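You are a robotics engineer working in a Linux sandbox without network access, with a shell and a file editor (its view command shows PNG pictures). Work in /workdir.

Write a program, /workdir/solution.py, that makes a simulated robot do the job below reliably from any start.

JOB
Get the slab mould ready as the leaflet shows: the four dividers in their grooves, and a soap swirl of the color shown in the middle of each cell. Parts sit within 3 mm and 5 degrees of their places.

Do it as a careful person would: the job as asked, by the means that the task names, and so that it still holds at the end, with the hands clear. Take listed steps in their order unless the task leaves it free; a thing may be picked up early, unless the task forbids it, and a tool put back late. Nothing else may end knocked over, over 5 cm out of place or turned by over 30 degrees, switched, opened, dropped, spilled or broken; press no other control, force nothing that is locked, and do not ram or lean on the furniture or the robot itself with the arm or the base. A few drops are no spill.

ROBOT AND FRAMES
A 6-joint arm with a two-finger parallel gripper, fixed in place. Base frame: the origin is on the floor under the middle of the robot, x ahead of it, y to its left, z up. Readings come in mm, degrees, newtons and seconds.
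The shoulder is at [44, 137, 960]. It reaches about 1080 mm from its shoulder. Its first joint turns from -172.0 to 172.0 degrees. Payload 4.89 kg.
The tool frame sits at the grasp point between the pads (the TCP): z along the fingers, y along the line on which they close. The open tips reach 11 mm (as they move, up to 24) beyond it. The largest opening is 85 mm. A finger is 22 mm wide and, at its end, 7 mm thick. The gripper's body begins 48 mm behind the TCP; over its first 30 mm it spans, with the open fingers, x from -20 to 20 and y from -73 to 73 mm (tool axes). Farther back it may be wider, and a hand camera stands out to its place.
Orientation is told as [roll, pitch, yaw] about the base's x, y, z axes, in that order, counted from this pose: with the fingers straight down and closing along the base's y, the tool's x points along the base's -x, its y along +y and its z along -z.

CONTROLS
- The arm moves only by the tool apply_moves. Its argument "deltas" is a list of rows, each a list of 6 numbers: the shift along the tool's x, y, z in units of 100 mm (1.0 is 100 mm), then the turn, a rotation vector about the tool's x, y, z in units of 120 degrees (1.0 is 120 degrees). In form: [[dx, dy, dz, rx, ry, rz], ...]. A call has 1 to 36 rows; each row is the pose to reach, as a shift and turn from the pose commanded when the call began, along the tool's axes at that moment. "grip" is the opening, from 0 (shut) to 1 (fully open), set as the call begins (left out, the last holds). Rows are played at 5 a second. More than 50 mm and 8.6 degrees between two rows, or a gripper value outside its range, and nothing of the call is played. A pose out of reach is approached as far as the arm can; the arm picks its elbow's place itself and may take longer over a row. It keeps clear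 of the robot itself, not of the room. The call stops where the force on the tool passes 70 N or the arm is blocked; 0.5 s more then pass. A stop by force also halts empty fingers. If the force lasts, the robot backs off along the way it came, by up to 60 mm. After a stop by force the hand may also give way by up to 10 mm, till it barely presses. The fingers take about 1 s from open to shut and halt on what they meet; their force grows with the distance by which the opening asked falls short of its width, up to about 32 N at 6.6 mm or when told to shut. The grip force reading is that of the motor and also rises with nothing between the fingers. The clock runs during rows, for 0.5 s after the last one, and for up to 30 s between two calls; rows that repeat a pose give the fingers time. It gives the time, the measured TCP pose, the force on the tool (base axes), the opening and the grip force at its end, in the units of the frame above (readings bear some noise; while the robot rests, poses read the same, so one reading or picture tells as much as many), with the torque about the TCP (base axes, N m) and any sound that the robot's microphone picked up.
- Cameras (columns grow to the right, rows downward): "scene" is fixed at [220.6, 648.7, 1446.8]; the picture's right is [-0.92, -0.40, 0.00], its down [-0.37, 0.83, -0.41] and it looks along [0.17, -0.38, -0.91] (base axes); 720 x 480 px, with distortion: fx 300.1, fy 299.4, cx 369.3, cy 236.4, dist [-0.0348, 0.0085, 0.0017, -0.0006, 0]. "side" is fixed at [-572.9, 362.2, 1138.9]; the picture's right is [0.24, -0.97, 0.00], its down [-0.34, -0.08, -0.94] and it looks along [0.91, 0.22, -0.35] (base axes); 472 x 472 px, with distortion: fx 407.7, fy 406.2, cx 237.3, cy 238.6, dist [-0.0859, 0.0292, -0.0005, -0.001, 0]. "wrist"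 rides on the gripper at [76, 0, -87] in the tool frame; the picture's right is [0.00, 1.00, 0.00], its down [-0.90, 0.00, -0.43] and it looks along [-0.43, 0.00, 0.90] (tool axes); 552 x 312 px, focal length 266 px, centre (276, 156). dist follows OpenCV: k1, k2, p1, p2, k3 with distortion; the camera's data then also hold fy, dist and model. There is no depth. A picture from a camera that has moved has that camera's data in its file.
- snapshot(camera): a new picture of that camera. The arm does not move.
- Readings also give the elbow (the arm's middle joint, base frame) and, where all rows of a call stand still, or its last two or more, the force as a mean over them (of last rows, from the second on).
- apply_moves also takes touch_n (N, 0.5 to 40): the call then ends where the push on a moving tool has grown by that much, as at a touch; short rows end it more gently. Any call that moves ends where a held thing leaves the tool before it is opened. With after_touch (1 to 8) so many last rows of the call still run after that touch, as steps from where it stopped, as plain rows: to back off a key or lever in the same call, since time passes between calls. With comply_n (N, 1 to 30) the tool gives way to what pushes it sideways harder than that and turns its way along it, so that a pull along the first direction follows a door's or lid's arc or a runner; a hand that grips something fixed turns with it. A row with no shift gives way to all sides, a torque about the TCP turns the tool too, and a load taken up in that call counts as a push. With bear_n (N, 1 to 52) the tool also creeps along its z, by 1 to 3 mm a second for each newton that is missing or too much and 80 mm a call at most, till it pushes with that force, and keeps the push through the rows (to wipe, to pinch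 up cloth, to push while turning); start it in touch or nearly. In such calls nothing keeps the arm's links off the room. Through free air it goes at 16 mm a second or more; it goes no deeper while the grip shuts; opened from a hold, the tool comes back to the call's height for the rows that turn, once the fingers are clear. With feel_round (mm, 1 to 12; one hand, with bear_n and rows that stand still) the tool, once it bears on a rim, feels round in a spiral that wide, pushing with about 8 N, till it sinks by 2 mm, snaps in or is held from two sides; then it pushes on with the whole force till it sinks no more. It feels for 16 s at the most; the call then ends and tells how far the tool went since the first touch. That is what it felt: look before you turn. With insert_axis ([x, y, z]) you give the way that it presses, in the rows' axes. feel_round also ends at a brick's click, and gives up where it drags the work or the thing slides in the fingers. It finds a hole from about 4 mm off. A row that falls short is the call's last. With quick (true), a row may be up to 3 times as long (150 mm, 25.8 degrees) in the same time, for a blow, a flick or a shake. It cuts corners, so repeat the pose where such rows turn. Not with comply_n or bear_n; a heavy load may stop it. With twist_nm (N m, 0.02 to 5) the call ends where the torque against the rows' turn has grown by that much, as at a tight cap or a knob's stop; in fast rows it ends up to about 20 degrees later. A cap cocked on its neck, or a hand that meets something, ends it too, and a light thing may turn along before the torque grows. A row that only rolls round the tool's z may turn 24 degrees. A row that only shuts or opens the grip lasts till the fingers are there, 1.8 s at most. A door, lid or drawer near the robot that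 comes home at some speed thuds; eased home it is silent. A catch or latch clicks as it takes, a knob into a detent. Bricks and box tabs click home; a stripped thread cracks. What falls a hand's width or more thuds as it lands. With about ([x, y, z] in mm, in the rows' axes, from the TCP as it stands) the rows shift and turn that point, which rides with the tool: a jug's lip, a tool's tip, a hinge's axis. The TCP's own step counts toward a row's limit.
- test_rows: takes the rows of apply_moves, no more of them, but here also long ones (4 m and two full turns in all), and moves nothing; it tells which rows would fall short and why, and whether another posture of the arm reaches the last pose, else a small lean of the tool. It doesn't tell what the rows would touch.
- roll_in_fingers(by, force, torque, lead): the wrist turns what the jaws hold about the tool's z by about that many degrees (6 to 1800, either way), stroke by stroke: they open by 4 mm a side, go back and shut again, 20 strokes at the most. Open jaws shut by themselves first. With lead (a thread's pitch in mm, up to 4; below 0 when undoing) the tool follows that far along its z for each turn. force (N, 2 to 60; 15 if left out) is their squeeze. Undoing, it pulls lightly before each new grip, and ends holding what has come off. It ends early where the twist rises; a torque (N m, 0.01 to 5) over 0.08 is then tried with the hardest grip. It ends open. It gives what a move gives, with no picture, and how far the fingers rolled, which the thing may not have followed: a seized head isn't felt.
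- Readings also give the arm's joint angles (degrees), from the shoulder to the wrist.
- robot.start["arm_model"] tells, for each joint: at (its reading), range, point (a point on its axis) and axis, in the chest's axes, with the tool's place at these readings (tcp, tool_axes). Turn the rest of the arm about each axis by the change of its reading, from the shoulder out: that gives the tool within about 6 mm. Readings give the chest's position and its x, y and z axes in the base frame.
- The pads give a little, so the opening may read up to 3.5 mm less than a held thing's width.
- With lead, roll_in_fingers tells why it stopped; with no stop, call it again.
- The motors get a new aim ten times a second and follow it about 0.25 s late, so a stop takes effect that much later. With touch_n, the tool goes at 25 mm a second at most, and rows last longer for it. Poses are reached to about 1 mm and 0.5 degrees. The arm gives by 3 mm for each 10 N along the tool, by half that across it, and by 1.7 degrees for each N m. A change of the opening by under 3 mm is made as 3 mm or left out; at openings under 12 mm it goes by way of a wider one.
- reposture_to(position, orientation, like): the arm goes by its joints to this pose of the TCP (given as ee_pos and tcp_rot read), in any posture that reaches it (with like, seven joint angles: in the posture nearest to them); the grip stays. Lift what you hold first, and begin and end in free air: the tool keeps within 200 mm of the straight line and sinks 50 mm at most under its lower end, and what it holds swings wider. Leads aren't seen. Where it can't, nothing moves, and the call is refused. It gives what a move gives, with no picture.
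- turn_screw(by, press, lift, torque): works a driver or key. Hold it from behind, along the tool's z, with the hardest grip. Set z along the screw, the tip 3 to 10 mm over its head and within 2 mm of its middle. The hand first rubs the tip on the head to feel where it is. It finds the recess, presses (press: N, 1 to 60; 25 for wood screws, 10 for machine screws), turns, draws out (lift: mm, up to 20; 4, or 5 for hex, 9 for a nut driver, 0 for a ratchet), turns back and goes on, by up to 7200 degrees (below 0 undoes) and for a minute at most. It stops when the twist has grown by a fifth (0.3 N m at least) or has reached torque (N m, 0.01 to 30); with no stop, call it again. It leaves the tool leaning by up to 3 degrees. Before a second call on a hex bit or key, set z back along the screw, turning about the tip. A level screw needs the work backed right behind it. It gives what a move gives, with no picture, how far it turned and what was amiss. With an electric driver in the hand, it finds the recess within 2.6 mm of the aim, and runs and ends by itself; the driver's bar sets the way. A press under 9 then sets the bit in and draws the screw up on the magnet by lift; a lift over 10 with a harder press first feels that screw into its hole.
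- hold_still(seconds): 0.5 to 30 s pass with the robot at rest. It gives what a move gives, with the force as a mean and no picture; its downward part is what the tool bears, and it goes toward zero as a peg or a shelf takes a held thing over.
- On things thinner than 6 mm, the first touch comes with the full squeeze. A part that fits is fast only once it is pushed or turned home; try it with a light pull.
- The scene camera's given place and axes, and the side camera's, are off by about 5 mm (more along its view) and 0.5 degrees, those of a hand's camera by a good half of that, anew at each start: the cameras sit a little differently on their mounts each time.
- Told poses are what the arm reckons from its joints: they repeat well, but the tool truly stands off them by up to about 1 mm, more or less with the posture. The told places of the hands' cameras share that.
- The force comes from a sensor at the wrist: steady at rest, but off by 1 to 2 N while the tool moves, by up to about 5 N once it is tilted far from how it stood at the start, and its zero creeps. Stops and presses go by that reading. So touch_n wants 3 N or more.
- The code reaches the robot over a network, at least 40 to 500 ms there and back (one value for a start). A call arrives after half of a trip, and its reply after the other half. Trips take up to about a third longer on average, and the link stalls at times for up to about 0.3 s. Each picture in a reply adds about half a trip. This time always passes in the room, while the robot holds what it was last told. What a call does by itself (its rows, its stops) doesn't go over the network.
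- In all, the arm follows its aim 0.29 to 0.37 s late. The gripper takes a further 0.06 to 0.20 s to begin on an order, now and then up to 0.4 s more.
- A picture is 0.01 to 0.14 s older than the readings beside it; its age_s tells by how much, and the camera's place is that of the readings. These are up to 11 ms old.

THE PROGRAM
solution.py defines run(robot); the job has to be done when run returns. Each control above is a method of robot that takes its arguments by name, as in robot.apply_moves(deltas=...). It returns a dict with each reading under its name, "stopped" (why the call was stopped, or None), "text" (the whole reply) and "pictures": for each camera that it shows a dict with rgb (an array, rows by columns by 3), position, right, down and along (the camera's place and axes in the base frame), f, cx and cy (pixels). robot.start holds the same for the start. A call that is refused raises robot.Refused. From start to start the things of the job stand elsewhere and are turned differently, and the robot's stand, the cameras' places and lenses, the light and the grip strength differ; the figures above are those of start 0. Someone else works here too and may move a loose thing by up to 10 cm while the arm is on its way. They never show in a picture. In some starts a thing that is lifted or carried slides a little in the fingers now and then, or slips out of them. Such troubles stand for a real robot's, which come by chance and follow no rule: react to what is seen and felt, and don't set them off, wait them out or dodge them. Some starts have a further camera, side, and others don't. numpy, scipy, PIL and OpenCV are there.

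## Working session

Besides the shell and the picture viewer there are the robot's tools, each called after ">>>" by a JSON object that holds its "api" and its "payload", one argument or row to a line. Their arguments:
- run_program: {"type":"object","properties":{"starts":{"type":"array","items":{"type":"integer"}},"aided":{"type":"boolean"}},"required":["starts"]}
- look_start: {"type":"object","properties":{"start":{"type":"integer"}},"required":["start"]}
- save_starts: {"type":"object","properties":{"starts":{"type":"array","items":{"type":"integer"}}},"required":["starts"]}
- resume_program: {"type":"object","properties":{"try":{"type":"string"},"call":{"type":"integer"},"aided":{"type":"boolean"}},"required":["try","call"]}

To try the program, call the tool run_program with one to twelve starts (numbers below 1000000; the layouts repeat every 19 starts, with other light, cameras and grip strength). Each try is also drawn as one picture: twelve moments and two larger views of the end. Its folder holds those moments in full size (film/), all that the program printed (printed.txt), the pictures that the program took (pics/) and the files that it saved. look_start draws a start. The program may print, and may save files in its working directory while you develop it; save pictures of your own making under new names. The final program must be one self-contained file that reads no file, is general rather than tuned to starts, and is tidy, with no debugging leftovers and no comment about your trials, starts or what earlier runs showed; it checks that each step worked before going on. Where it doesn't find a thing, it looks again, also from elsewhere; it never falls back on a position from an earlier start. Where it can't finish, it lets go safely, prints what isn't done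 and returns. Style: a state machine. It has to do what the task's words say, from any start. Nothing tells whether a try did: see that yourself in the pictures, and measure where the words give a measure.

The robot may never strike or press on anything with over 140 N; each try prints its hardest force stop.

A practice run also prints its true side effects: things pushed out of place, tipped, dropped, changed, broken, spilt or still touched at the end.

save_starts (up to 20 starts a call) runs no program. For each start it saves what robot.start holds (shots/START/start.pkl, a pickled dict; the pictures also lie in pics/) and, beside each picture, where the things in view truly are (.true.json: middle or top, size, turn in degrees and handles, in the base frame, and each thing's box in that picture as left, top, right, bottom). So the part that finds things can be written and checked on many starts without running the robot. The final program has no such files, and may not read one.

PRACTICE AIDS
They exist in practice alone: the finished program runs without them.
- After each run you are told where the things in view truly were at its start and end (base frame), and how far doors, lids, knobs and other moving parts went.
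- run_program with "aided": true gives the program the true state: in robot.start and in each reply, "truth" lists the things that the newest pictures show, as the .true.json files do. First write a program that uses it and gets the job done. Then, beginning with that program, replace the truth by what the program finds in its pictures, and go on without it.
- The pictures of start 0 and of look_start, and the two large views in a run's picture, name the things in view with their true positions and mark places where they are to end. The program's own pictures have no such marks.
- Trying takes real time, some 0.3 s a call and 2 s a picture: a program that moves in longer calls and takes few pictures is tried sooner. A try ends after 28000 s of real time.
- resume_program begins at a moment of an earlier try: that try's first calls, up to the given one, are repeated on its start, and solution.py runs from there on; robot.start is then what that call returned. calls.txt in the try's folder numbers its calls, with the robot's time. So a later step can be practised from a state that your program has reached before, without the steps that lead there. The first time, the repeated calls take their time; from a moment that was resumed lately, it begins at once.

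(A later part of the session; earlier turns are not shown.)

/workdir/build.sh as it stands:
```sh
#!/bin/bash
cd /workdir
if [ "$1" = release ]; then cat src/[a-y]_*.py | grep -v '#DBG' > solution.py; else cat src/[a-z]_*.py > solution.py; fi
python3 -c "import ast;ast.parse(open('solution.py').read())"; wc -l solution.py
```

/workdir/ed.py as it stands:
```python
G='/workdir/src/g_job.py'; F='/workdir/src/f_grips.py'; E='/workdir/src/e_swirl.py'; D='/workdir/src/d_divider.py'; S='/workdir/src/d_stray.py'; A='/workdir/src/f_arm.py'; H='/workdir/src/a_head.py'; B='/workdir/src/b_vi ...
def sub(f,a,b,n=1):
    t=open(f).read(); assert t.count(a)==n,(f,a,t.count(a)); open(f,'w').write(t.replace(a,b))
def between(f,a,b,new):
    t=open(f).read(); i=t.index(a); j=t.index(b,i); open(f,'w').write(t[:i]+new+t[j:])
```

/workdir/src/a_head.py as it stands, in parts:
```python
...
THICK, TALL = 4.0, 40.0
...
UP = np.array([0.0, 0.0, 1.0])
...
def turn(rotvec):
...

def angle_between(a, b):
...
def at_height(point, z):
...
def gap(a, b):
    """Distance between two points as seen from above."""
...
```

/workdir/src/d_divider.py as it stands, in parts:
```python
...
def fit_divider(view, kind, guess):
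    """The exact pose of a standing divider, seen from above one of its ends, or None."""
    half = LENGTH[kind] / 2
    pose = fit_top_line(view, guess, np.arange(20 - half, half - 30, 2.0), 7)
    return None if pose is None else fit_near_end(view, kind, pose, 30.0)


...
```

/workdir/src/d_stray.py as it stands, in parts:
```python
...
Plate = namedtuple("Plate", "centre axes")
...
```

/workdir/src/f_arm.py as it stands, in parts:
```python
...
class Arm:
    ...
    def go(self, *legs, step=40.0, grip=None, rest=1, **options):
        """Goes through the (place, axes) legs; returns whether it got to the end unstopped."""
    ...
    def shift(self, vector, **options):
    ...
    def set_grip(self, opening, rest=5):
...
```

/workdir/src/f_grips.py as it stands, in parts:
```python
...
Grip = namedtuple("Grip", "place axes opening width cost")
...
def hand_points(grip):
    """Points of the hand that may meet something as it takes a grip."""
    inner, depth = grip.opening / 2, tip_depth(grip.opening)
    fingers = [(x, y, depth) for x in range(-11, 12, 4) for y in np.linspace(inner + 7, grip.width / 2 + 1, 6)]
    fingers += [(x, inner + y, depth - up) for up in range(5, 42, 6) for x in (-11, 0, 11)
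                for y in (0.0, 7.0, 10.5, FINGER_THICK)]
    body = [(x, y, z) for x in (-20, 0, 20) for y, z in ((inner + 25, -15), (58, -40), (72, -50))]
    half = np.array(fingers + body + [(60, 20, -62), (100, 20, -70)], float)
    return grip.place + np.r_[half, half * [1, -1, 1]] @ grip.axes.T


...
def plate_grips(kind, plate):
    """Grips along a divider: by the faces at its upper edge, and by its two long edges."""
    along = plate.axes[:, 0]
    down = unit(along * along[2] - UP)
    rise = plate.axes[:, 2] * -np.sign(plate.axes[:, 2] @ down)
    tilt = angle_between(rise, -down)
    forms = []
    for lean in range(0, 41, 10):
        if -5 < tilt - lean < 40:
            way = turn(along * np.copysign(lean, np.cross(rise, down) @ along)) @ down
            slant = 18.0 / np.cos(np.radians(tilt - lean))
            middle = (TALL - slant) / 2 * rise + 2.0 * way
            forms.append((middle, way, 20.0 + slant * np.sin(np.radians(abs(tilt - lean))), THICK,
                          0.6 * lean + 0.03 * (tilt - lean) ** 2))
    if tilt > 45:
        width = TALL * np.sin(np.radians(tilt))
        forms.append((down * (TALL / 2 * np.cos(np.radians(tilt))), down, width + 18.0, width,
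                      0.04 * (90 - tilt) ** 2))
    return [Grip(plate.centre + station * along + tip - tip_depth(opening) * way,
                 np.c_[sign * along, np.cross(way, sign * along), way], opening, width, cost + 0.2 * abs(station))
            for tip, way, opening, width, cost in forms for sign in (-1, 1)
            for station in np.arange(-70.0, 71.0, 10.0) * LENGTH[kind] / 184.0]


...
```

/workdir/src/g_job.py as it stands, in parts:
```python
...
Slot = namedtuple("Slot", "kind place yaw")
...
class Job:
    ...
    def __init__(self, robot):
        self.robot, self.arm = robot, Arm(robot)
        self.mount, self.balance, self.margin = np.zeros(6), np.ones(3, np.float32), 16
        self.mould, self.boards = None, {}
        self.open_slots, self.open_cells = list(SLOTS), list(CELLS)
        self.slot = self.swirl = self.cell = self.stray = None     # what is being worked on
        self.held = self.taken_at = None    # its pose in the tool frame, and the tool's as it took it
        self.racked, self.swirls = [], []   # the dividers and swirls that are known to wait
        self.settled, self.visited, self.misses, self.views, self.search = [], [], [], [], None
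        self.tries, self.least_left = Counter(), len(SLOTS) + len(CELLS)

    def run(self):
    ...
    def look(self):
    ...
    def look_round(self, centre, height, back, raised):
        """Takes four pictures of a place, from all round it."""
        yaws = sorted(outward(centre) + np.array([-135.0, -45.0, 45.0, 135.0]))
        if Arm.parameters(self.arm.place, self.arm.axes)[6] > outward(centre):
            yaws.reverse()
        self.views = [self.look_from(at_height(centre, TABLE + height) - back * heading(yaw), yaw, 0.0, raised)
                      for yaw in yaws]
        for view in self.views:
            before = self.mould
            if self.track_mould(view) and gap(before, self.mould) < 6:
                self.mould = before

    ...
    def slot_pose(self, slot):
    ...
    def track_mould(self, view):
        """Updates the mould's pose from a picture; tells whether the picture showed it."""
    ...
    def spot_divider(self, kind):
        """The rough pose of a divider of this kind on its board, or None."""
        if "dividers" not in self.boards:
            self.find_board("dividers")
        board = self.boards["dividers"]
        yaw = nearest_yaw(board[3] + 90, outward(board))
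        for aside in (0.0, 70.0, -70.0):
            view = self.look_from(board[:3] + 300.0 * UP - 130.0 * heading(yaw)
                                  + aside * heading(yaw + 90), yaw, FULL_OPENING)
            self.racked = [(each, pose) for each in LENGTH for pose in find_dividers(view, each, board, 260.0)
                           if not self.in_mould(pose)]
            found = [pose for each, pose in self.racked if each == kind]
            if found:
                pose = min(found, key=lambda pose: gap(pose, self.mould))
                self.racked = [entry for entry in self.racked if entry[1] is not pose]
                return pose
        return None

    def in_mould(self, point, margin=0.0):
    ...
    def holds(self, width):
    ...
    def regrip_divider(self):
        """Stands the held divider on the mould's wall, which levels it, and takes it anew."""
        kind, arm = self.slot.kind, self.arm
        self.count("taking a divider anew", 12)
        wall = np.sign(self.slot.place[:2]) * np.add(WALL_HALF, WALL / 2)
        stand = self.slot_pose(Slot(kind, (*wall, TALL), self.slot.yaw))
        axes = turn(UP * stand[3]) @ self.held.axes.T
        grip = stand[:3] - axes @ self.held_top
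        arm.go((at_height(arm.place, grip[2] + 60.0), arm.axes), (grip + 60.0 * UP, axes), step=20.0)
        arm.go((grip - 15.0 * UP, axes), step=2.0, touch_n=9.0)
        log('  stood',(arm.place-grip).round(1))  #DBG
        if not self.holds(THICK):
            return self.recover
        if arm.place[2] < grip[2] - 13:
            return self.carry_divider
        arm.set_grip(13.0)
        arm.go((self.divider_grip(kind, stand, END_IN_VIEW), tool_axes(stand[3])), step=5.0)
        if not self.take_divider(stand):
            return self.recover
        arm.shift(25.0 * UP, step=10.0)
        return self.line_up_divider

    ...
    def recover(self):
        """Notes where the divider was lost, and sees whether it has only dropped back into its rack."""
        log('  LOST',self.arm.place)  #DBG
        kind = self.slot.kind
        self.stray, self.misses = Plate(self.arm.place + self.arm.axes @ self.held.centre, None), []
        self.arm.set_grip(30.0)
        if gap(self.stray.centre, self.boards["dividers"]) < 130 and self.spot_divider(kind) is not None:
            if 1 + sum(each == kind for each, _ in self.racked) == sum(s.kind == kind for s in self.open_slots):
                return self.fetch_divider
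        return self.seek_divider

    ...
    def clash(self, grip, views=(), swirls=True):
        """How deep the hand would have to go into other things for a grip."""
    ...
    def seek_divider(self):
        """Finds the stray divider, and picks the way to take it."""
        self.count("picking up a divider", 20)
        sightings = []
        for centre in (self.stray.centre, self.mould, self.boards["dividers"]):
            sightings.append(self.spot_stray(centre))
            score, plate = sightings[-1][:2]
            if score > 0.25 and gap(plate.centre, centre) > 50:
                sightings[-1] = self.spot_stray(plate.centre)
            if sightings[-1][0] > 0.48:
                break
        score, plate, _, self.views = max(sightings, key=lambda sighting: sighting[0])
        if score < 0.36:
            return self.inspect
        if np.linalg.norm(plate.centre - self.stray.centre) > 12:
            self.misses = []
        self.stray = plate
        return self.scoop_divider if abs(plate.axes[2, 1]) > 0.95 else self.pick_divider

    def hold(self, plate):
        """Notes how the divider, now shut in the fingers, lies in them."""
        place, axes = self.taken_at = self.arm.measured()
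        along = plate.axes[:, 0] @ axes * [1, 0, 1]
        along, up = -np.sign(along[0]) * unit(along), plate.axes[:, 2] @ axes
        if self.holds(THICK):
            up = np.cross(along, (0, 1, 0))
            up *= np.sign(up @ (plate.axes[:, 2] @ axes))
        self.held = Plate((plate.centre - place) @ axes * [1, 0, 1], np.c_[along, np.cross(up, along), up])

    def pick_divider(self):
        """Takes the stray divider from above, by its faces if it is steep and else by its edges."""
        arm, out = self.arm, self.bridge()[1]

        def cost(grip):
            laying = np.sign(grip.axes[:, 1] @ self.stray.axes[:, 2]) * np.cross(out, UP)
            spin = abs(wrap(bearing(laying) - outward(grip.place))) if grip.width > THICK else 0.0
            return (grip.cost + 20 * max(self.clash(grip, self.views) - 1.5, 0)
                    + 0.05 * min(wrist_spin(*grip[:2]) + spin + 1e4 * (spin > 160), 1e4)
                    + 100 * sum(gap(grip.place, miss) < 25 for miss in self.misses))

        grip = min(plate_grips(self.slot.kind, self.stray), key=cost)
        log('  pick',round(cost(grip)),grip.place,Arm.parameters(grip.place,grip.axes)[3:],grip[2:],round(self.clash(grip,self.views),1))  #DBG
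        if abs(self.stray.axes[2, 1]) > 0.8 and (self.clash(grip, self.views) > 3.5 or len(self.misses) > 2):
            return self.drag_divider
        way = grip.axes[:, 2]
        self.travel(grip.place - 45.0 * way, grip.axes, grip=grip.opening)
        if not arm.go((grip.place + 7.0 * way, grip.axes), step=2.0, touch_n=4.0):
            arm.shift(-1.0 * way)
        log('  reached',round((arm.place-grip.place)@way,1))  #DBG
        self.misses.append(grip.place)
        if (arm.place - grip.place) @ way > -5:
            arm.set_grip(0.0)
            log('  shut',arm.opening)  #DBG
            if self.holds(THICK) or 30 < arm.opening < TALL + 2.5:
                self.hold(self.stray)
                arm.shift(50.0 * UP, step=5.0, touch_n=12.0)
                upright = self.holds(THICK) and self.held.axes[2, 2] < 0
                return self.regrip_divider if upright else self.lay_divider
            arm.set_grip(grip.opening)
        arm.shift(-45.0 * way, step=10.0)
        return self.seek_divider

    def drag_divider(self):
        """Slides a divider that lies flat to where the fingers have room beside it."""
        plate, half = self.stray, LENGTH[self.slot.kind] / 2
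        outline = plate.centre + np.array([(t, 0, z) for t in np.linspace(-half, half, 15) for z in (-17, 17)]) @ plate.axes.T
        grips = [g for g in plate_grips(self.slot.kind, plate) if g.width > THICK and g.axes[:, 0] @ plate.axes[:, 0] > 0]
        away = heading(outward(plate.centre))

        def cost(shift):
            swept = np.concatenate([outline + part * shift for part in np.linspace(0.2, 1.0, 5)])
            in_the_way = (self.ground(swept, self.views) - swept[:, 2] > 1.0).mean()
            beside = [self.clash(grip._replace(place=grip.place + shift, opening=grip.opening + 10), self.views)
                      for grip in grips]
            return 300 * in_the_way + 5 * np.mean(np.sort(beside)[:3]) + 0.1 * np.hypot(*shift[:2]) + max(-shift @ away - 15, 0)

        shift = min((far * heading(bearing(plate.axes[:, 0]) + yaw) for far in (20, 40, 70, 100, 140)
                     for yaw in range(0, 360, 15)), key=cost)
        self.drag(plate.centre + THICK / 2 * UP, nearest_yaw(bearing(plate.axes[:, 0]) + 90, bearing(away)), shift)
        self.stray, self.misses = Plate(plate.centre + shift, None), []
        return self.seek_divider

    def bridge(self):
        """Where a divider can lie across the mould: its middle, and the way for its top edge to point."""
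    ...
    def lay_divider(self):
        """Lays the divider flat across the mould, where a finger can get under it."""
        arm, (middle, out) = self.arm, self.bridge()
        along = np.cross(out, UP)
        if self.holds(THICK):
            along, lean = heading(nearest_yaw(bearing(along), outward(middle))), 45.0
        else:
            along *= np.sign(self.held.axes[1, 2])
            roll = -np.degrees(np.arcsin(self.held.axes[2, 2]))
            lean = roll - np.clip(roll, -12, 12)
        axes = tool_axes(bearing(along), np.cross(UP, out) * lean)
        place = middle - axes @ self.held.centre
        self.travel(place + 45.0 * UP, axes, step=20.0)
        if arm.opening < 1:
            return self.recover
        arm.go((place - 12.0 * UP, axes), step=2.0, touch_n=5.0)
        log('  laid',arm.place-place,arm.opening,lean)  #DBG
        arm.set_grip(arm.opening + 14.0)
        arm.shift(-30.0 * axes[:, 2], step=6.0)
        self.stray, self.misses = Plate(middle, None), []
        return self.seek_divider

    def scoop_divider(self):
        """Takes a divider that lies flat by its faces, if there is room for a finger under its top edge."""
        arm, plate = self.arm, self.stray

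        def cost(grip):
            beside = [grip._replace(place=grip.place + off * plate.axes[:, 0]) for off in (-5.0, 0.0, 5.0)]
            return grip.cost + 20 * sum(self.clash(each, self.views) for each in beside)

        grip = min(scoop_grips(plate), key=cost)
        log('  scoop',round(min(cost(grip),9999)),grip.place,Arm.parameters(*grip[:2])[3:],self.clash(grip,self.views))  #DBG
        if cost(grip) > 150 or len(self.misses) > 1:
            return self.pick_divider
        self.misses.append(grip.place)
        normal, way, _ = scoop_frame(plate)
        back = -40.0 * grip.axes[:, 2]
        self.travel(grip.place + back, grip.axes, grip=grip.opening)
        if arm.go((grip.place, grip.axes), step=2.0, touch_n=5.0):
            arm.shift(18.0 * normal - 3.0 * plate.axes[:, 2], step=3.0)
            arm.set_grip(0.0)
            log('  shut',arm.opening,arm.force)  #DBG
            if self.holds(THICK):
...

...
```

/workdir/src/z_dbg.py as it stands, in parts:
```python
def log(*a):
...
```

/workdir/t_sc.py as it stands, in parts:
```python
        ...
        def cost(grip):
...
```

View /workdir/v/show.png

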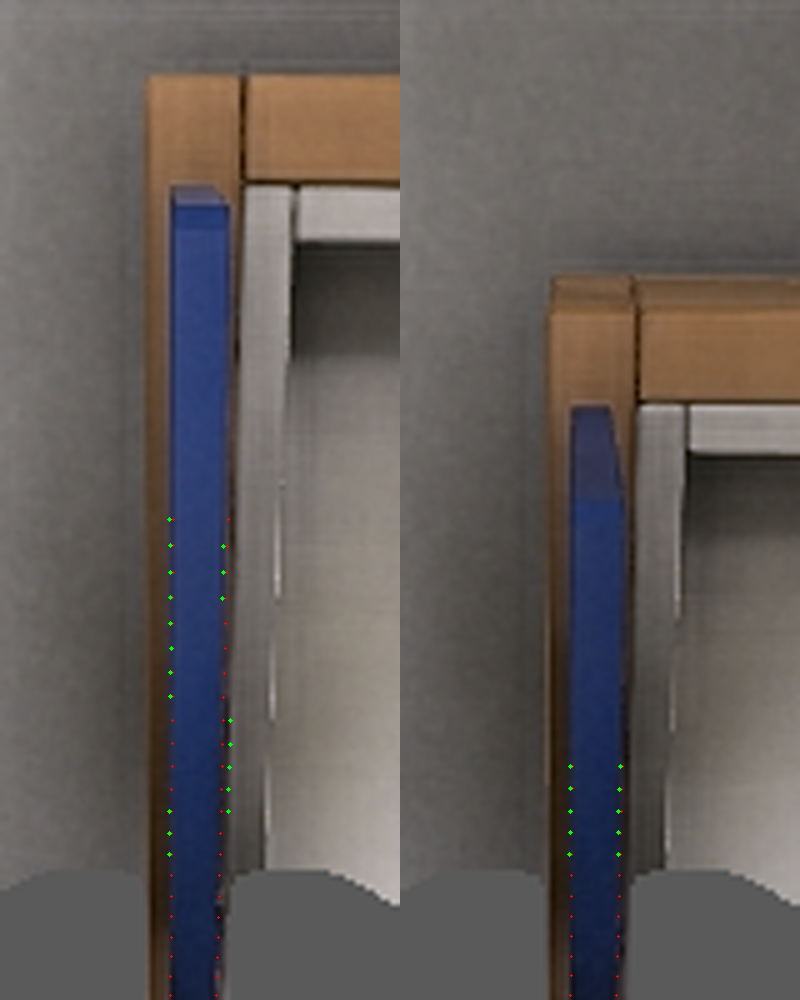

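```bash
cd /workdir; python3 - <<'E'
from ed import *
sub(D,"np.arange(20 - half, half - 30, 2.0), 7)","np.arange(8 - half, half - 30, 1.5), 7)")
sub(G,"if self.track_mould(view) and gap(before, self.mould) < 6:","if self.track_mould(view) and gap(before, self.mould) < 3:")
sub(G,"""                           if not self.in_mould(pose)]""","""                           if gap(pose, board) < 100]""")
# hand model
sub(F,"""    body = [(x, y, z) for x in (-20, 0, 20) for y, z in ((inner + 25, -15), (58, -40), (72, -50))]
""","""    links = [(inner + 25, -15), (58, -40), (62 + inner / 4, -50), (62 + inner / 4, -78)]
    body = [(x, y, z) for x in range(-20, 21, 5) for a, b in zip(links, links[1:]) for y, z in np.linspace(a, b, 6)]
""")
between(F,"    forms = []\n    for lean in range(0, 41, 10):","    return [Grip(plate.centre + station","""    forms = []
    for lean in (0, 10, 20, 30, 40, (tilt - 90) / 2, tilt - 90):
        way = turn(along * lean * np.copysign(1, np.cross(rise, down) @ along)) @ down
        slant = tilt - lean
        sin, cos = np.sin(np.radians(slant)), np.cos(np.radians(slant))
        if lean >= 0 and -5 < slant < 40:
            forms.append(((TALL - 18.0 / cos) / 2 * rise + 2.0 * way, way, 20.0 + 18.0 * abs(sin / cos), THICK,
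                          0.6 * lean + 0.03 * slant ** 2))
        if -35 < lean <= 0 and slant > 45:
            forms += [(TALL / 2 * cos * way, way, TALL * sin + play, TALL * sin,
                       0.04 * (90 - slant) ** 2 - 0.6 * lean + 18 - play) for play in (18.0, 10.0)]
""")
between(G,"        if (arm.place - grip.place) @ way > -5:","        arm.shift(-45.0 * way, step=10.0)","""        if (arm.place - grip.place) @ way > -5:
            arm.set_grip(0.0)
            log('  shut',arm.opening)  #DBG
            self.hold(self.stray)
            if THICK < arm.opening < 3 * THICK:     # pinched aslant: it comes straight as it rises
                arm.shift(15.0 * UP, step=3.0, touch_n=8.0)
                log('  straightened',arm.opening)  #DBG
            if self.holds(THICK) or 30 < arm.opening < TALL + 2.5:
                arm.shift(50.0 * UP, step=5.0, touch_n=12.0)
                upright = self.holds(THICK) and self.held.axes[2, 2] < 0
                return self.regrip_divider if upright else self.lay_divider
            arm.go(self.taken_at, step=3.0, touch_n=5.0)
            arm.set_grip(grip.opening)
""")
sub(G,"""        if self.holds(THICK):
            up = np.cross(along, (0, 1, 0))""","""        if self.arm.opening < 3 * THICK:
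            up = np.cross(along, (0, 1, 0))""")
between(G,"        stand = self.slot_pose(Slot(kind, (*wall, TALL), self.slot.yaw))","        log('  stood'","""        for _ in range(2):
            stand = self.slot_pose(Slot(kind, (*wall, TALL), self.slot.yaw))
            axes = turn(UP * stand[3]) @ self.held.axes.T
            grip = stand[:3] - axes @ self.held_top
            arm.go((at_height(arm.place, grip[2] + 60.0), arm.axes), (grip + 60.0 * UP, axes), step=20.0)
            before = self.mould
            if not self.track_mould(self.look()) or gap(before, self.mould) < 1:
                break
        arm.go((grip - 15.0 * UP, axes), step=2.0, touch_n=9.0)
""")
E
cat t_sc.py
```

```text
from dev import *
exec(open('/workdir/src/g_job.py').read().split('def run(robot)')[0])
seen=set()
for f in sorted(glob.glob('shots/*/pics/*scene*.true.json')+glob.glob('shots/*/*scene*.true.json')):
    s=int(f.split('/')[1])%19
    if s in seen: continue
    T=json.load(open(f)); T=T if isinstance(T,list) else T['things']
    m=[t for t in T if t['name']=='slab mould']
    if not m: continue
    seen.add(s); m=m[0]
    J=Job.__new__(Job); c=np.array(m['centre'],float); J.mould=np.r_[c[:2],RIM,nearest_yaw(m['yaw'],outward(c)-90)]
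    J.racked=[];J.swirls=[];J.settled=[];J.views=[]; J.open_slots=list(SLOTS); out=[]
    while J.open_slots:
        J.slot=min(J.open_slots, key=lambda s: (s.kind != "long", -gap(J.slot_pose(s), FIRST_AXIS)))
        mid,o=J.bridge(); along=np.cross(o,UP)
        if len(J.open_slots)==3:
            v=heading(J.mould[3]+90)*np.sign(local(J.mould,mid)[1]); along=unit(v+0.12*UP); mid=mid-2*UP
        plate=Plate(mid,np.c_[along,np.cross(o,along),o])
        def cost(grip):
            beside = [grip._replace(place=grip.place + off * plate.axes[:, 0]) for off in (-5.0, 0.0, 5.0)]
            return grip.cost + 20 * sum(J.clash(each) for each in beside)
        g=min(scoop_grips(plate),key=cost); out.append(f"{cost(g):4.0f}/{g.cost:3.0f} sp{wrist_spin(*g[:2]):4.0f} cr{cramping(*g[:2]):3.0f}")
        J.open_slots.remove(J.slot)
    print(f"{s:2d} r{gap(c,FIRST_AXIS):4.0f} rel{wrap(J.mould[3]-outward(c)):5.0f} |",' | '.join(out))
```

```bash
cd /workdir; python3 - <<'E'
from ed import *
sub(G,"""        self.settled, self.visited, self.misses, self.views, self.search = [], [], [], [], None
""","""        self.settled, self.visited, self.misses, self.views, self.search = [], [], [], [], None
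        self.attempts = []                  # on a stray divider: the means, where it lay, the grip or shift
""")
sub(G,"self.stray, self.misses = Plate(self.arm.place + self.arm.axes @ self.held.centre, None), []","self.stray, self.attempts = Plate(self.arm.place + self.arm.axes @ self.held.centre, None), []")
sub(G,"""        if np.linalg.norm(plate.centre - self.stray.centre) > 12:
            self.misses = []
""","")
sub(G,"""    def hold(self, plate):""","""    def tried(self, means):
        \"\"\"The attempts by one means that have left the stray divider where it is.\"\"\"
        return [how for each, centre, how in self.attempts if each == means and gap(centre, self.stray.centre) < 10]

    def hold(self, plate):""")
sub(G,"100 * sum(gap(grip.place, miss) < 25 for miss in self.misses))","100 * sum(gap(grip.place, place) < 25 for place in picks))")
sub(G,"""        arm, out = self.arm, self.bridge()[1]
""","""        arm, out = self.arm, self.bridge()[1]
        picks, drags = self.tried("pick"), self.tried("drag")
""")
sub(G,"""        if abs(self.stray.axes[2, 1]) > 0.8 and (self.clash(grip, self.views) > 3.5 or len(self.misses) > 2):
""","""        cramped = self.clash(grip, self.views) > (3.5 if len(drags) <= len(picks) else 9.0)
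        if abs(self.stray.axes[2, 1]) > 0.8 and (cramped or len(picks) > len(drags) + 2):
""")
sub(G,"""        self.misses.append(grip.place)
        if (arm.place""","""        self.attempts.append(("pick", self.stray.centre, grip.place))
        if (arm.place""")
sub(G,"""            return 300 * in_the_way + 5 * np.mean(np.sort(beside)[:3]) + 0.1 * np.hypot(*shift[:2]) + max(-shift @ away - 15, 0)
""","""            return (300 * in_the_way + 5 * np.mean(np.sort(beside)[:3]) + 0.1 * np.hypot(*shift[:2])
                    + max(-shift @ away - 15, 0) + 100 * sum(angle_between(shift, s) < 50 for s in self.tried("drag")))
""")
sub(G,"""        self.stray, self.misses = Plate(plate.centre + shift, None), []
""","""        self.attempts.append(("drag", plate.centre, shift))
        self.stray = Plate(plate.centre + shift, None)
""")
sub(G,"self.stray, self.misses = Plate(middle, None), []","self.stray, self.attempts = Plate(middle, None), []")
sub(G,"""        if cost(grip) > 150 or len(self.misses) > 1:
            return self.pick_divider
        self.misses.append(grip.place)
""","""        if cost(grip) > 150 or len(self.tried("scoop")) > 1:
            return self.pick_divider
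        self.attempts.append(("scoop", plate.centre, grip.place))
""")
sub(G,"""            return grip.cost + 20 * sum(self.clash(each, self.views) for each in beside)
""","""            return (grip.cost + 20 * sum(self.clash(each, self.views) for each in beside)
                    + 30 * sum(gap(grip.place, place) < 12 for place in self.tried("scoop")))
""")
E
sed -i 's/J.racked=\[\];/J.racked=[];/' t_sc.py; time python3 t_sc.py
```

```text
 0 r 674 rel  -48 |    5/  5 sp  27 cr  0 |   17/ 17 sp  24 cr  0 |   17/ 17 sp  26 cr  0 |   17/ 17 sp  26 cr  0
 1 r 749 rel  -39 |    8/  8 sp  39 cr  0 |   19/ 19 sp  36 cr  0 |   20/ 20 sp  38 cr  0 |   20/ 20 sp  38 cr  0
10 r 521 rel  -54 |    3/  3 sp  14 cr  0 |   14/ 14 sp  10 cr  0 |   15/ 15 sp  13 cr  0 |   15/ 15 sp  13 cr  0
11 r 722 rel -143 |    8/  8 sp  41 cr  0 |   19/ 19 sp  38 cr  0 |   20/ 20 sp  40 cr  0 |   20/ 20 sp  40 cr  0
12 r 643 rel  -53 |    4/  4 sp  20 cr  0 |   15/ 15 sp  17 cr  0 |   16/ 16 sp  19 cr  0 |   16/ 16 sp  19 cr  0
13 r 599 rel -154 |   10/ 10 sp  52 cr  0 |   22/ 22 sp  50 cr  0 |   22/ 22 sp  51 cr  0 |   22/ 22 sp  51 cr  0
14 r 661 rel -115 |    1/  1 sp   6 cr  0 |   12/ 12 sp   2 cr  0 |   13/ 13 sp   6 cr  0 |   13/ 13 sp   6 cr  0
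15 r 532 rel  -51 |    4/  4 sp  18 cr  0 |   15/ 15 sp  15 cr  0 |   16/ 16 sp  18 cr  0 |   16/ 16 sp  18 cr  0
16 r 657 rel  -47 |    5/  5 sp  27 cr  0 |   17/ 17 sp  24 cr  0 |   17/ 17 sp  27 cr  0 |   17/ 17 sp  27 cr  0
17 r 670 rel  -29 |   10/ 10 sp  50 cr  0 |   21/ 21 sp  47 cr  0 |   22/ 22 sp  49 cr  0 |   22/ 22 sp  49 cr  0
18 r 546 rel  -71 |    1/  1 sp   3 cr  0 |   13/ 13 sp   6 cr  0 |   13/ 13 sp   3 cr  0 |   13/ 13 sp   3 cr  0
 2 r 758 rel  -56 |    4/  4 sp  20 cr  0 |   15/ 15 sp  16 cr  0 |   16/ 16 sp  19 cr  0 |   16/ 16 sp  19 cr  0
 3 r 663 rel -141 |    7/  7 sp  36 cr  0 |   19/ 19 sp  34 cr  0 |   19/ 19 sp  36 cr  0 |   19/ 19 sp  36 cr  0
 4 r 712 rel -136 |    6/  6 sp  32 cr  0 |   18/ 18 sp  29 cr  0 |   18/ 18 sp  31 cr  0 |   18/ 18 sp  31 cr  0
 5 r 650 rel -149 |    9/  9 sp  46 cr  0 |   20/ 20 sp  43 cr  0 |   21/ 21 sp  45 cr  0 |   21/ 21 sp  45 cr  0
 6 r 619 rel  -64 |    2/  2 sp   8 cr  0 |   13/ 13 sp   4 cr  0 |   14/ 14 sp   7 cr  0 |   14/ 14 sp   7 cr  0
 7 r 677 rel -167 |   15/ 15 sp  73 cr  0 |   26/ 26 sp  70 cr  0 |   27/ 27 sp  71 cr  0 |   27/ 27 sp  71 cr  0
 8 r 693 rel  -54 |    4/  4 sp  20 cr  0 |   15/ 15 sp  17 cr  0 |   16/ 16 sp  20 cr  0 |   16/ 16 sp  20 cr  0
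 9 r 632 rel  -52 |    4/  4 sp  21 cr  0 |   15/ 15 sp  18 cr  0 |   16/ 16 sp  20 cr  0 |   16/ 16 sp  20 cr  0
real	0m21.863s
user	0m21.877s
sys	0m0.080s
```

```bash
cd /workdir; ./build.sh; cat x_drop.py >> solution.py; cat > dl.sh <<'E'
#!/bin/bash
# compact divider log: run start
grep -v -E "^STATE|error|divider \[|carried|MOVED|calibrated|LOST|seat depth -?0" /workdir/runs/$1_start$2/log.txt | sed 's/np.float64//g; s/array//g; s/[][(),]/ /g; s/\([0-9]\.[0-9][0-9]\)[0-9]*/\1/g; s/\([0-9][0-9][0-9]\)\.[0-9]*/\1/g; s/  */ /g' | cut -c1-120
E
chmod +x dl.sh
```

```text
1988 solution.py
```

>>> {"api": "run_program", "payload": {
  "starts": [0,3,7,11],
  "aided": true
}}

```text
start 0: the program ran to its end; ended at 1908 s after 814 calls; force stops 0; side effects: none; picture: runs/024_start0/film.png
truly, at the start (base frame, mm): slab mould middle [265.0, 642.0, 758.0], turned 13.0 degrees; long divider middle [-4.0, 547.0, 766.0], turned 80.0 degrees; short divider middle [-102.0, 565.0, 766.0], turned 80.0 degrees; long divider middle [46.0, 538.0, 766.0], turned 80.0 degrees; short divider middle [-53.0, 556.0, 766.0], turned 80.0 degrees; red soap swirl middle [501.0, 591.0, 757.0], turned -115.0 degrees; yellow soap swirl middle [512.0, 652.0, 757.0], turned -41.0 degrees; green soap swirl middle [562.0, 728.0, 757.0], turned -21.0 degrees; yellow soap swirl middle [593.0, 623.0, 757.0], turned 26.0 degrees; green soap swirl middle [627.0, 697.0, 757.0], turned 73.0 degrees; red soap swirl middle [560.0, 556.0, 757.0], turned 120.0 degrees; green soap swirl middle [684.0, 671.0, 757.0], turned 167.0 degrees; red soap swirl middle [621.0, 529.0, 757.0], turned -146.0 degrees; yellow soap swirl middle [657.0, 600.0, 757.0], turned -99.0 degrees
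truly, at the end (base frame, mm): slab mould middle [257.0, 640.0, 758.0], turned 13.0 degrees; long divider middle [264.0, 611.0, 771.0], turned 13.0 degrees; short divider middle [294.0, 649.0, 771.0], turned 103.0 degrees; long divider middle [251.0, 669.0, 771.0], turned -167.0 degrees; short divider middle [382.0, 672.0, 760.0], turned 103.0 degrees; red soap swirl middle [501.0, 591.0, 757.0], turned -115.0 degrees; yellow soap swirl middle [512.0, 652.0, 757.0], turned -41.0 degrees; green soap swirl middle [562.0, 728.0, 757.0], turned -21.0 degrees; yellow soap swirl middle [593.0, 623.0, 757.0], turned 26.0 degrees; green soap swirl middle [627.0, 697.0, 757.0], turned 73.0 degrees; red soap swirl middle [560.0, 556.0, 757.0], turned 120.0 degrees; green soap swirl middle [684.0, 671.0, 757.0], turned 167.0 degrees; red soap swirl middle [621.0, 529.0, 757.0], turned -146.0 degrees; yellow soap swirl middle [657.0, 600.0, 757.0], turned -99.0 degrees; slab mould leaflet middle [270.0, 951.0, 873.0], turned -9.0 degrees; divider board middle [-28.0, 551.0, 749.0], turned -11.0 degrees
Not finished, as fetching a divider failed 9 times. Still to be put in: 1 dividers, and swirls ['red', 'yellow', 'green', 'yellow', 'green', 'red', 'green', 'red', 'yellow'].

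start 3: the program ran to its end; ended at 1166 s after 451 calls; force stops 0; side effects: none; picture: runs/024_start3/film.png
truly, at the start (base frame, mm): slab mould middle [269.0, 629.0, 758.0], turned -81.0 degrees; long divider middle [-20.0, 649.0, 766.0], turned 99.0 degrees; short divider middle [-119.0, 634.0, 766.0], turned 99.0 degrees; long divider middle [29.0, 657.0, 766.0], turned 99.0 degrees; short divider middle [-69.0, 641.0, 766.0], turned 99.0 degrees; red soap swirl middle [537.0, 580.0, 757.0], turned -93.0 degrees; yellow soap swirl middle [538.0, 647.0, 757.0], turned -46.0 degrees; green soap swirl middle [545.0, 729.0, 757.0], turned 1.0 degrees; yellow soap swirl middle [611.0, 643.0, 757.0], turned 48.0 degrees; green soap swirl middle [617.0, 725.0, 757.0], turned 95.0 degrees; red soap swirl middle [604.0, 569.0, 757.0], turned 142.0 degrees; green soap swirl middle [679.0, 720.0, 757.0], turned -171.0 degrees; red soap swirl middle [671.0, 566.0, 757.0], turned -124.0 degrees; yellow soap swirl middle [680.0, 644.0, 757.0], turned -77.0 degrees
truly, at the end (base frame, mm): slab mould middle [269.0, 629.0, 758.0], turned -81.0 degrees; long divider middle [240.0, 625.0, 771.0], turned 99.0 degrees; short divider middle [-119.0, 634.0, 766.0], turned 99.0 degrees; long divider middle [298.0, 634.0, 771.0], turned 99.0 degrees; short divider middle [247.0, 760.0, 759.0], turned -171.0 degrees; red soap swirl middle [537.0, 580.0, 757.0], turned -93.0 degrees; yellow soap swirl middle [538.0, 647.0, 757.0], turned -46.0 degrees; green soap swirl middle [545.0, 729.0, 757.0], turned 1.0 degrees; yellow soap swirl middle [611.0, 643.0, 757.0], turned 48.0 degrees; green soap swirl middle [617.0, 725.0, 757.0], turned 95.0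 degrees; red soap swirl middle [604.0, 569.0, 757.0], turned 142.0 degrees; green soap swirl middle [679.0, 720.0, 757.0], turned -171.0 degrees; red soap swirl middle [671.0, 566.0, 757.0], turned -124.0 degrees; yellow soap swirl middle [680.0, 644.0, 757.0], turned -77.0 degrees; slab mould leaflet middle [268.0, 1032.0, 873.0], turned -5.0 degrees; divider board middle [-45.0, 645.0, 749.0], turned 9.0 degrees
Not finished, as picking up a divider failed 20 times. Still to be put in: 2 dividers, and swirls ['red', 'yellow', 'green', 'yellow', 'green', 'red', 'green', 'red', 'yellow'].

start 7: the program ran to its end; ended at 784 s after 321 calls; force stops 0; side effects: none; picture: runs/024_start7/film.png
truly, at the start (base frame, mm): slab mould middle [655.0, 322.0, 758.0], turned -150.0 degrees; long divider middle [427.0, 528.0, 766.0], turned 63.0 degrees; short divider middle [337.0, 572.0, 766.0], turned 63.0 degrees; long divider middle [471.0, 505.0, 766.0], turned 63.0 degrees; short divider middle [382.0, 550.0, 766.0], turned 63.0 degrees; red soap swirl middle [723.0, 97.0, 757.0], turned -142.0 degrees; yellow soap swirl middle [774.0, 140.0, 757.0], turned -95.0 degrees; green soap swirl middle [820.0, 203.0, 757.0], turned -53.0 degrees; yellow soap swirl middle [819.0, 82.0, 757.0], turned -1.0 degrees; green soap swirl middle [884.0, 132.0, 757.0], turned 46.0 degrees; red soap swirl middle [758.0, 39.0, 757.0], turned 93.0 degrees; green soap swirl middle [922.0, 82.0, 757.0], turned 140.0 degrees; red soap swirl middle [800.0, -14.0, 757.0], turned -173.0 degrees; yellow soap swirl middle [865.0, 31.0, 757.0], turned -126.0 degrees
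truly, at the end (base frame, mm): slab mould middle [655.0, 322.0, 758.0], turned -150.0 degrees; long divider middle [640.0, 348.0, 771.0], turned -150.0 degrees; short divider middle [623.0, 304.0, 771.0], turned 120.0 degrees; long divider middle [670.0, 296.0, 771.0], turned 30.0 degrees; short divider middle [687.0, 341.0, 771.0], turned -60.0 degrees; red soap swirl middle [723.0, 97.0, 757.0], turned -142.0 degrees; yellow soap swirl middle [774.0, 140.0, 757.0], turned -95.0 degrees; green soap swirl middle [820.0, 203.0, 757.0], turned -53.0 degrees; yellow soap swirl middle [819.0, 82.0, 757.0], turned -1.0 degrees; green soap swirl middle [884.0, 132.0, 757.0], turned 46.0 degrees; red soap swirl middle [758.0, 39.0, 757.0], turned 93.0 degrees; green soap swirl middle [922.0, 82.0, 757.0], turned 140.0 degrees; red soap swirl middle [800.0, -14.0, 757.0], turned -173.0 degrees; yellow soap swirl middle [865.0, 31.0, 757.0], turned -126.0 degrees; slab mould leaflet middle [869.0, 576.0, 873.0], turned -60.0 degrees; swirl board middle [821.0, 86.0, 743.0], turned -52.0 degrees

start 11: the program ran to its end; ended at 933 s after 358 calls; force stops 0; side effects: none; picture: runs/024_start11/film.png
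truly, at the start (base frame, mm): slab mould middle [296.0, 682.0, 758.0], turned -83.0 degrees; long divider middle [9.0, 680.0, 766.0], turned 75.0 degrees; short divider middle [-88.0, 706.0, 766.0], turned 75.0 degrees; long divider middle [57.0, 668.0, 766.0], turned 75.0 degrees; short divider middle [-39.0, 693.0, 766.0], turned 75.0 degrees; red soap swirl middle [480.0, 572.0, 757.0], turned -99.0 degrees; yellow soap swirl middle [466.0, 638.0, 757.0], turned 121.0 degrees; green soap swirl middle [501.0, 721.0, 757.0], turned -5.0 degrees; yellow soap swirl middle [559.0, 628.0, 757.0], turned 42.0 degrees; green soap swirl middle [573.0, 709.0, 757.0], turned 89.0 degrees; red soap swirl middle [545.0, 555.0, 757.0], turned 136.0 degrees; green soap swirl middle [634.0, 699.0, 757.0], turned -177.0 degrees; red soap swirl middle [612.0, 545.0, 757.0], turned -130.0 degrees; yellow soap swirl middle [628.0, 623.0, 757.0], turned -83.0 degrees; swirl board middle [558.0, 632.0, 743.0], turned -9.0 degrees
truly, at the end (base frame, mm): slab mould middle [296.0, 683.0, 758.0], turned -83.0 degrees; long divider middle [266.0, 679.0, 771.0], turned 97.0 degrees; short divider middle [300.0, 646.0, 771.0], turned 7.0 degrees; long divider middle [325.0, 687.0, 771.0], turned 97.0 degrees; short divider middle [291.0, 719.0, 771.0], turned 7.0 degrees; red soap swirl middle [480.0, 572.0, 757.0], turned -99.0 degrees; yellow soap swirl middle [466.0, 638.0, 757.0], turned 121.0 degrees; green soap swirl middle [501.0, 721.0, 757.0], turned -5.0 degrees; yellow soap swirl middle [559.0, 628.0, 757.0], turned 42.0 degrees; green soap swirl middle [573.0, 709.0, 757.0], turned 89.0 degrees; red soap swirl middle [545.0, 555.0, 757.0], turned 136.0 degrees; green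 soap swirl middle [634.0, 699.0, 757.0], turned -177.0 degrees; red soap swirl middle [612.0, 545.0, 757.0], turned -130.0 degrees; yellow soap swirl middle [628.0, 623.0, 757.0], turned -83.0 degrees; swirl board middle [558.0, 632.0, 743.0], turned -9.0 degrees; slab mould leaflet middle [342.0, 1001.0, 873.0], turned 3.0 degrees
```

```bash
cd /workdir; for s in 0 3 7 11; do echo == $s; grep -E "DROP|RECOV" runs/024_start$s/log.txt | tr '\n' ';'; echo; done
```

```text
== 0
DROP long 0.27;RECOVERED after 2 seeks;DROP long 0.69;RECOVERED after 1 seeks;DROP short 0.85;RECOVERED after 4 seeks;
== 3
DROP long 0.57;RECOVERED after 1 seeks;DROP long 0.29;RECOVERED after 1 seeks;RECOVERED after 1 seeks;DROP short 0.5;
== 7
DROP long 0.93;RECOVERED after 1 seeks;DROP long 0.76;RECOVERED after 2 seeks;DROP short 0.29;RECOVERED after 4 seeks;DROP short 0.53;RECOVERED after 2 seeks;
== 11
DROP long 0.44;RECOVERED after 1 seeks;DROP long 0.52;RECOVERED after 2 seeks;RECOVERED after 3 seeks;DROP short 0.63;RECOVERED after 2 seeks;
```

```bash
cd /workdir; ./dl.sh 024 0 | sed -n '/DROP short 0.85/,$p' | cut -c1-100| head -120
```

```text
DROP short 0.85
 plates 5 | 0.69 222 631 794 e=0.9 tilt 87/90 | 0.35 426 843 774 x | 0.31 264 696 789 x
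 plates 6 | 0.70 223 630 795 e=2.3 tilt 95/90 | 0.48 174 619 780 x | 0.27 257 560 765 x
 scoop 11 239 633 803 -13.8 55.4 0. 104 0.0
 shut 4.4 4. 2.8 -0.1 
 stood 0. 0. -15. 
 stood -0. -0. -5. 
 astride 373 666 817 103 None
 astride 373 666 817 103 None
 astride 373 666 817 103 None
 plates 7 | 0.40 421 843 771 x | 0.37 294 578 773 x | 0.33 419 837 778 x
 plates 8 | 0.36 267 549 757 x | 0.32 293 580 779 x | 0.31 270 557 769 x
 plates 9 | 0.32 339 573 808 x | 0.32 268 559 776 x | 0.32 270 556 759 x
 plates 10 | 0.39 380 671 752 e=8.5 tilt 8/11 | 0.33 230 733 756 x | 0.27 272 649 777 x
 plates 11 | 0.39 -100 565 772 e=6.3 tilt 9/0 | 0.28 -158 400 738 x | 0.23 343 565 752 x
 pick 304 378 670 784 0.2 0. 0. 102 22.44 4.0 1.79 16.5
 reached -17.7
 plates 12 | 0.41 421 844 772 x | 0.39 278 645 764 x | 0.33 293 579 776 x
 plates 13 | 0.37 230 719 777 x | 0.35 269 559 776 x | 0.33 272 556 759 x
 plates 14 | 0.32 246 721 775 x | 0.31 226 718 776 x | 0.30 280 562 775 x
 plates 15 | 0.48 425 845 771 x | 0.33 254 702 765 x | 0.31 264 705 767 x
 plates 16 | 0.40 -100 565 772 e=6.1 tilt 9/0 | 0.29 289 546 755 x | 0.29 -158 399 738 x
 plates 17 | 0.32 230 715 776 x | 0.31 235 738 752 x | 0.31 205 733 750 x
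 pick 3 230 718 809 0. -0.1 0. 12.9 20.94 4.0 0.27 0.0
 reached 7.0
 shut 0.0
 plates 18 | 0.51 421 845 774 x | 0.33 272 588 790 x | 0.31 274 548 759 x
 plates 19 | 0.30 275 644 766 x | 0.29 234 726 766 x | 0.27 246 730 764 x
 plates 20 | 0.34 259 554 759 x | 0.33 224 717 777 x | 0.30 247 637 843 x
 plates 21 | 0.32 252 630 789 x | 0.31 244 724 771 x | 0.28 235 732 759 x
 plates 22 | 0.37 -99. 564 776 e=10.2 tilt 16/0 | 0.29 -158 399 738 x | 0.23 282 552 753 x
 astride -101 564 786 79.4 -101 565 786 79.3 
RECOVERED after 4 seeks
 plates 23 | 0.30 310 579 769 x | 0.28 -157 400 738 x | 0.26 329 571 759 x
 plates 24 | 0.40 291 577 771 x | 0.40 291 651 766 e=6.5 tilt 173/0 | 0.38 253 693 790 x
 plates 25 | 0.38 289 578 776 x | 0.35 269 556 759 x | 0.33 226 702 777 x
 plates 26 | 0.39 295 647 768 e=3.5 tilt 7/0 | 0.30 246 638 762 x | 0.30 260 642 760 x
 plates 27 | 0.29 -158 399 738 x | 0.29 314 580 768 x | 0.27 40. 949 762 x
 plates 28 | 0.31 311 702 750 x | 0.28 147 785 808 x | 0.25 -21. 692 761 x
 plates 29 | 0.30 -158 400 738 x | 0.25 -39. 404 759 x | 0.19 363 579 757 x
 plates 30 | 0.37 272 565 789 x | 0.36 289 578 776 x | 0.35 301 645 766 e=9.0 tilt 164/0
 plates 31 | 0.49 298 649 766 e=6.9 tilt 170/0 | 0.32 252 615 838 x | 0.29 280 575 771 x
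 plates 32 | 0.28 -158 400 738 x | 0.25 322 570 764 x | 0.23 310 578 769 x
 plates 33 | 0.44 292 649 766 e=5.8 tilt 6/0 | 0.39 291 577 771 x | 0.35 249 695 789 x
 plates 34 | 0.28 -158 399 738 x | 0.26 338 586 769 x | 0.24 76. 501 765 x
 plates 35 | 0.37 289 578 776 x | 0.37 272 572 782 x | 0.36 258 709 776 x
 plates 36 | 0.43 294 647 768 e=3.2 tilt 2/0 | 0.36 249 693 791 x | 0.29 317 631 839 x
 plates 37 | 0.28 -157 400 738 x | 0.28 327 583 771 x | 0.26 33. 987 763 x
 plates 38 | 0.31 295 556 759 x | 0.30 -158 400 738 x | 0.23 267 567 769 x
 plates 39 | 0.35 282 576 769 x | 0.30 288 564 760 x | 0.29 224 736 751 x
 plates 40 | 0.39 289 578 776 x | 0.36 293 571 768 x | 0.32 252 712 783 x
 plates 41 | 0.46 296 648 766 e=5.6 tilt 176/0 | 0.35 292 578 770 x | 0.30 269 635 790 x
 plates 42 | 0.29 -158 400 738 x | 0.24 336 565 760 x | 0.23 -70. 406 743 x
 plates 43 | 0.28 -158 400 738 x | 0.25 -40. 404 758 x | 0.24 -57. 404 742 x
 plates 44 | 0.41 293 579 777 x | 0.35 297 647 766 e=6.2 tilt 174/0 | 0.34 273 557 759 x
 plates 45 | 0.42 294 647 771 e=2.1 tilt 180/0 | 0.33 269 644 759 x | 0.29 281 576 769 x
 plates 46 | 0.28 -158 400 738 x | 0.28 324 570 761 x | 0.25 229 753 740 x
 plates 47 | 0.41 296 648 771 e=2.9 tilt 7/0 | 0.40 291 577 771 x | 0.36 381 672 756 e=4.1 tilt 11/1
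 plates 48 | 0.29 284 553 761 x | 0.28 -158 399 738 x | 0.27 305 577 769 x
 plates 49 | 0.43 295 648 766 e=5.7 tilt 0/0 | 0.32 294 579 773 x | 0.31 282 577 768 x
 plates 50 | 0.40 289 578 777 x | 0.31 256 693 789 x | 0.29 297 569 763 x
 plates 51 | 0.48 294 647 772 e=2.5 tilt 1/0 | 0.32 282 575 771 x | 0.29 270 643 765 x
 plates 52 | 0.30 -158 400 738 x | 0.26 234 755 740 x | 0.26 333 585 769 x
 plates 53 | 0.37 430 869 832 x | 0.37 262 711 775 x | 0.36 425 845 768 x
 plates 54 | 0.28 -158 399 738 x | 0.27 329 584 769 x | 0.23 233 754 740 x
 plates 55 | 0.39 340 571 805 x | 0.39 293 579 777 x | 0.36 258 709 776 x
 plates 56 | 0.46 294 648 771 e=1.1 tilt 0/0 | 0.41 290 577 771 x
 plates 57 | 0.33 319 581 767 x | 0.28 -158 400 738 x | 0.24 337 566 757 x
 plates 58 | 0.33 338 588 768 x | 0.29 306 577 769 x | 0.29 -158 400 738 x
 plates 59 | 0.45 296 648 767 e=4.5 tilt 6/0 | 0.32 208 738 745 x | 0.30 281 575 770 x
 plates 60 | 0.39 289 578 776 x | 0.34 226 702 777 x | 0.34 297 646 766 e=7.1 tilt 6/0
 plates 61 | 0.47 295 647 766 e=5.9 tilt 1/0 | 0.36 251 692 793 x | 0.33 268 645 754 x
 plates 62 | 0.28 -158 399 738 x | 0.26 266 567 768 x | 0.26 -116 436 767 x
 plates 63 | 0.32 276 637 787 x | 0.29 229 729 759 x | 0.29 278 645 767 x
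 plates 64 | 0.29 -158 400 738 x | 0.24 272 573 774 x | 0.24 -53. 403 745 x
 plates 65 | 0.37 298 641 766 e=10.3 tilt 174/0 | 0.35 277 573 782 x | 0.34 261 554 759 x
 plates 66 | 0.42 292 646 772 e=3.2 tilt 7/0 | 0.33 246 638 761 x | 0.31 265 631 789 x
 plates 67 | 0.28 -158 399 738 x | 0.26 33. 987 764 x | 0.23 294 550 757 x
```

```bash
cd /workdir; ./dl.sh 024 3 | sed -n '/DROP short/,$p' | cut -c1-100| head -60
```

```text
DROP short 0.5
 plates 6 | 0.71 38. 681 749 e=1.8 tilt 91/90 | 0.30 366 634 759 x | 0.30 362 647 758 x
 plates 7 | 0.74 40. 681 750 e=1.8 tilt 84/90 | 0.45 -130 633 760 x
 scoop 832 26.3 688 761 -21.7 -40.5 0. 62.3 13.76
 pick 8 39.6 681 767 -0.3 0.2 0. 62.2 57.77 39.77 1.47 0.0
 reached 0.4
 shut 40.0
 laid -0. 0. 0.9 40.0 0.0
 plates 8 | 0.71 259 627 794 e=1.7 tilt 84/90 | 0.32 340 625 783 x | 0.30 355 548 773 x
 scoop 19 273 614 806 45.8 7.6 0. 9.5 0.0
 shut 3.9 0. -0.8 -1.4 
 stood -0.1 2.1 -12.1 
 astride 249 745 818 9.6 None
 astride 249 745 818 9.6 None
 astride 249 745 818 9.6 None
 plates 9 | 0.52 246 764 760 e=3.8 tilt 37/25 | 0.32 365 635 759 x | 0.29 350 652 773 x
 plates 10 | 0.57 247 762 760 e=2.0 tilt 36/25 | 0.35 337 657 784 x | 0.32 431 944 767 x
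 pick 230 315 767 790 0.3 -1.8 0. 9.3 32.86 4.0 51.91 10.3
 reached -12.0
 plates 11 | 0.54 247 758 757 e=3.0 tilt 28/26 | 0.40 424 928 779 x | 0.32 195 637 782 x
 pick 271 247 753 786 -0. 0.1 0. 9.4 29.48 4.0 23.15 13.7
 reached -15.6
 plates 12 | 0.56 248 759 756 e=3.2 tilt 28/26 | 0.39 425 930 777 x | 0.36 337 658 783 x
 pick 301 198 747 785 0.1 -0.4 0. 9. 29.46 4.0 33.08 14.8
 reached -16.5
 plates 13 | 0.52 246 759 755 e=4.2 tilt 28/26 | 0.36 424 924 780 x | 0.33 431 944 766 x
 pick 402 246 754 785 0.1 -0.3 0. 9.2 29.44 4.0 23.00 15.3
 reached -16.9
 plates 14 | 0.53 246 759 755 e=4.2 tilt 27/26 | 0.35 431 943 769 x | 0.34 197 638 773 x
 pick 404 296 762 785 0. -0.3 0. 9.2 29.34 4.0 32.58 14.9
 reached -16.7
 plates 15 | 0.54 246 761 756 e=3.3 tilt 33/26 | 0.33 424 926 777 x | 0.32 196 632 783 x
 pick 422 198 747 785 -0. 0.1 0. 9.4 31.58 4.0 42.22 15.3
 reached -17.0
 plates 16 | 0.52 247 760 755 e=4.2 tilt 27/26 | 0.41 425 931 776 x | 0.37 194 633 772 x
 pick 486 315 765 786 0.2 -1.5 0. 8.5 29.33 4.0 36.54 13.8
 reached -15.8
 plates 17 | 0.55 247 758 757 e=2.9 tilt 28/26 | 0.40 425 929 777 x | 0.31 337 661 782 x
 pick 472 247 753 786 -0. 0.1 0. 9.5 29.62 4.0 23.76 13.8
 reached -15.5
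 plates 18 | 0.57 246 762 758 e=2.1 tilt 33/26 | 0.33 338 656 783 x | 0.32 195 637 784 x
 pick 465 198 749 787 -0.1 0.5 0. 8.6 31.57 4.0 42.14 12.5
 reached -14.0
 plates 19 | 0.53 246 759 755 e=3.9 tilt 28/26 | 0.37 197 638 785 x | 0.34 431 943 768 x
 pick 595 246 754 785 0.1 -0.5 0. 9.1 29.42 4.0 22.92 15.0
 reached -16.8
 plates 20 | 0.54 247 759 757 e=2.8 tilt 28/26 | 0.35 338 657 783 x | 0.32 195 637 782 x
 pick 578 198 745 787 -0. 0.3 0. 9.4 29.67 4.0 33.95 13.5
 reached -15.3
 plates 21 | 0.58 246 759 755 e=4.2 tilt 28/26 | 0.39 425 934 773 x | 0.36 338 658 783 x
 pick 618 296 763 784 -0. 0. 0. 9.4 29.70 4.0 34.08 15.5
 reached -17.3
 plates 22 | 0.57 247 761 761 e=1.9 tilt 33/26 | 0.30 338 657 783 x | 0.26 425 931 775 x
 pick 578 315 766 792 0.4 -2.3 0. 9.1 31.46 4.0 45.65 8.0
 reached -10.0
 plates 23 | 0.54 246 759 754 e=5.0 tilt 28/26 | 0.40 424 925 781 x | 0.35 431 943 768 x
 pick 719 256 756 784 0.1 -0.6 0. 9.1 29.49 4.0 25.21 16.0
 reached -17.8
 plates 24 | 0.50 247 761 760 e=1.7 tilt 34/26 | 0.40 200 634 777 x | 0.35 338 657 783 x
 pick 683 197 748 787 0.3 -1.8 0. 9.4 32.01 4.0 44.13 13.3
```

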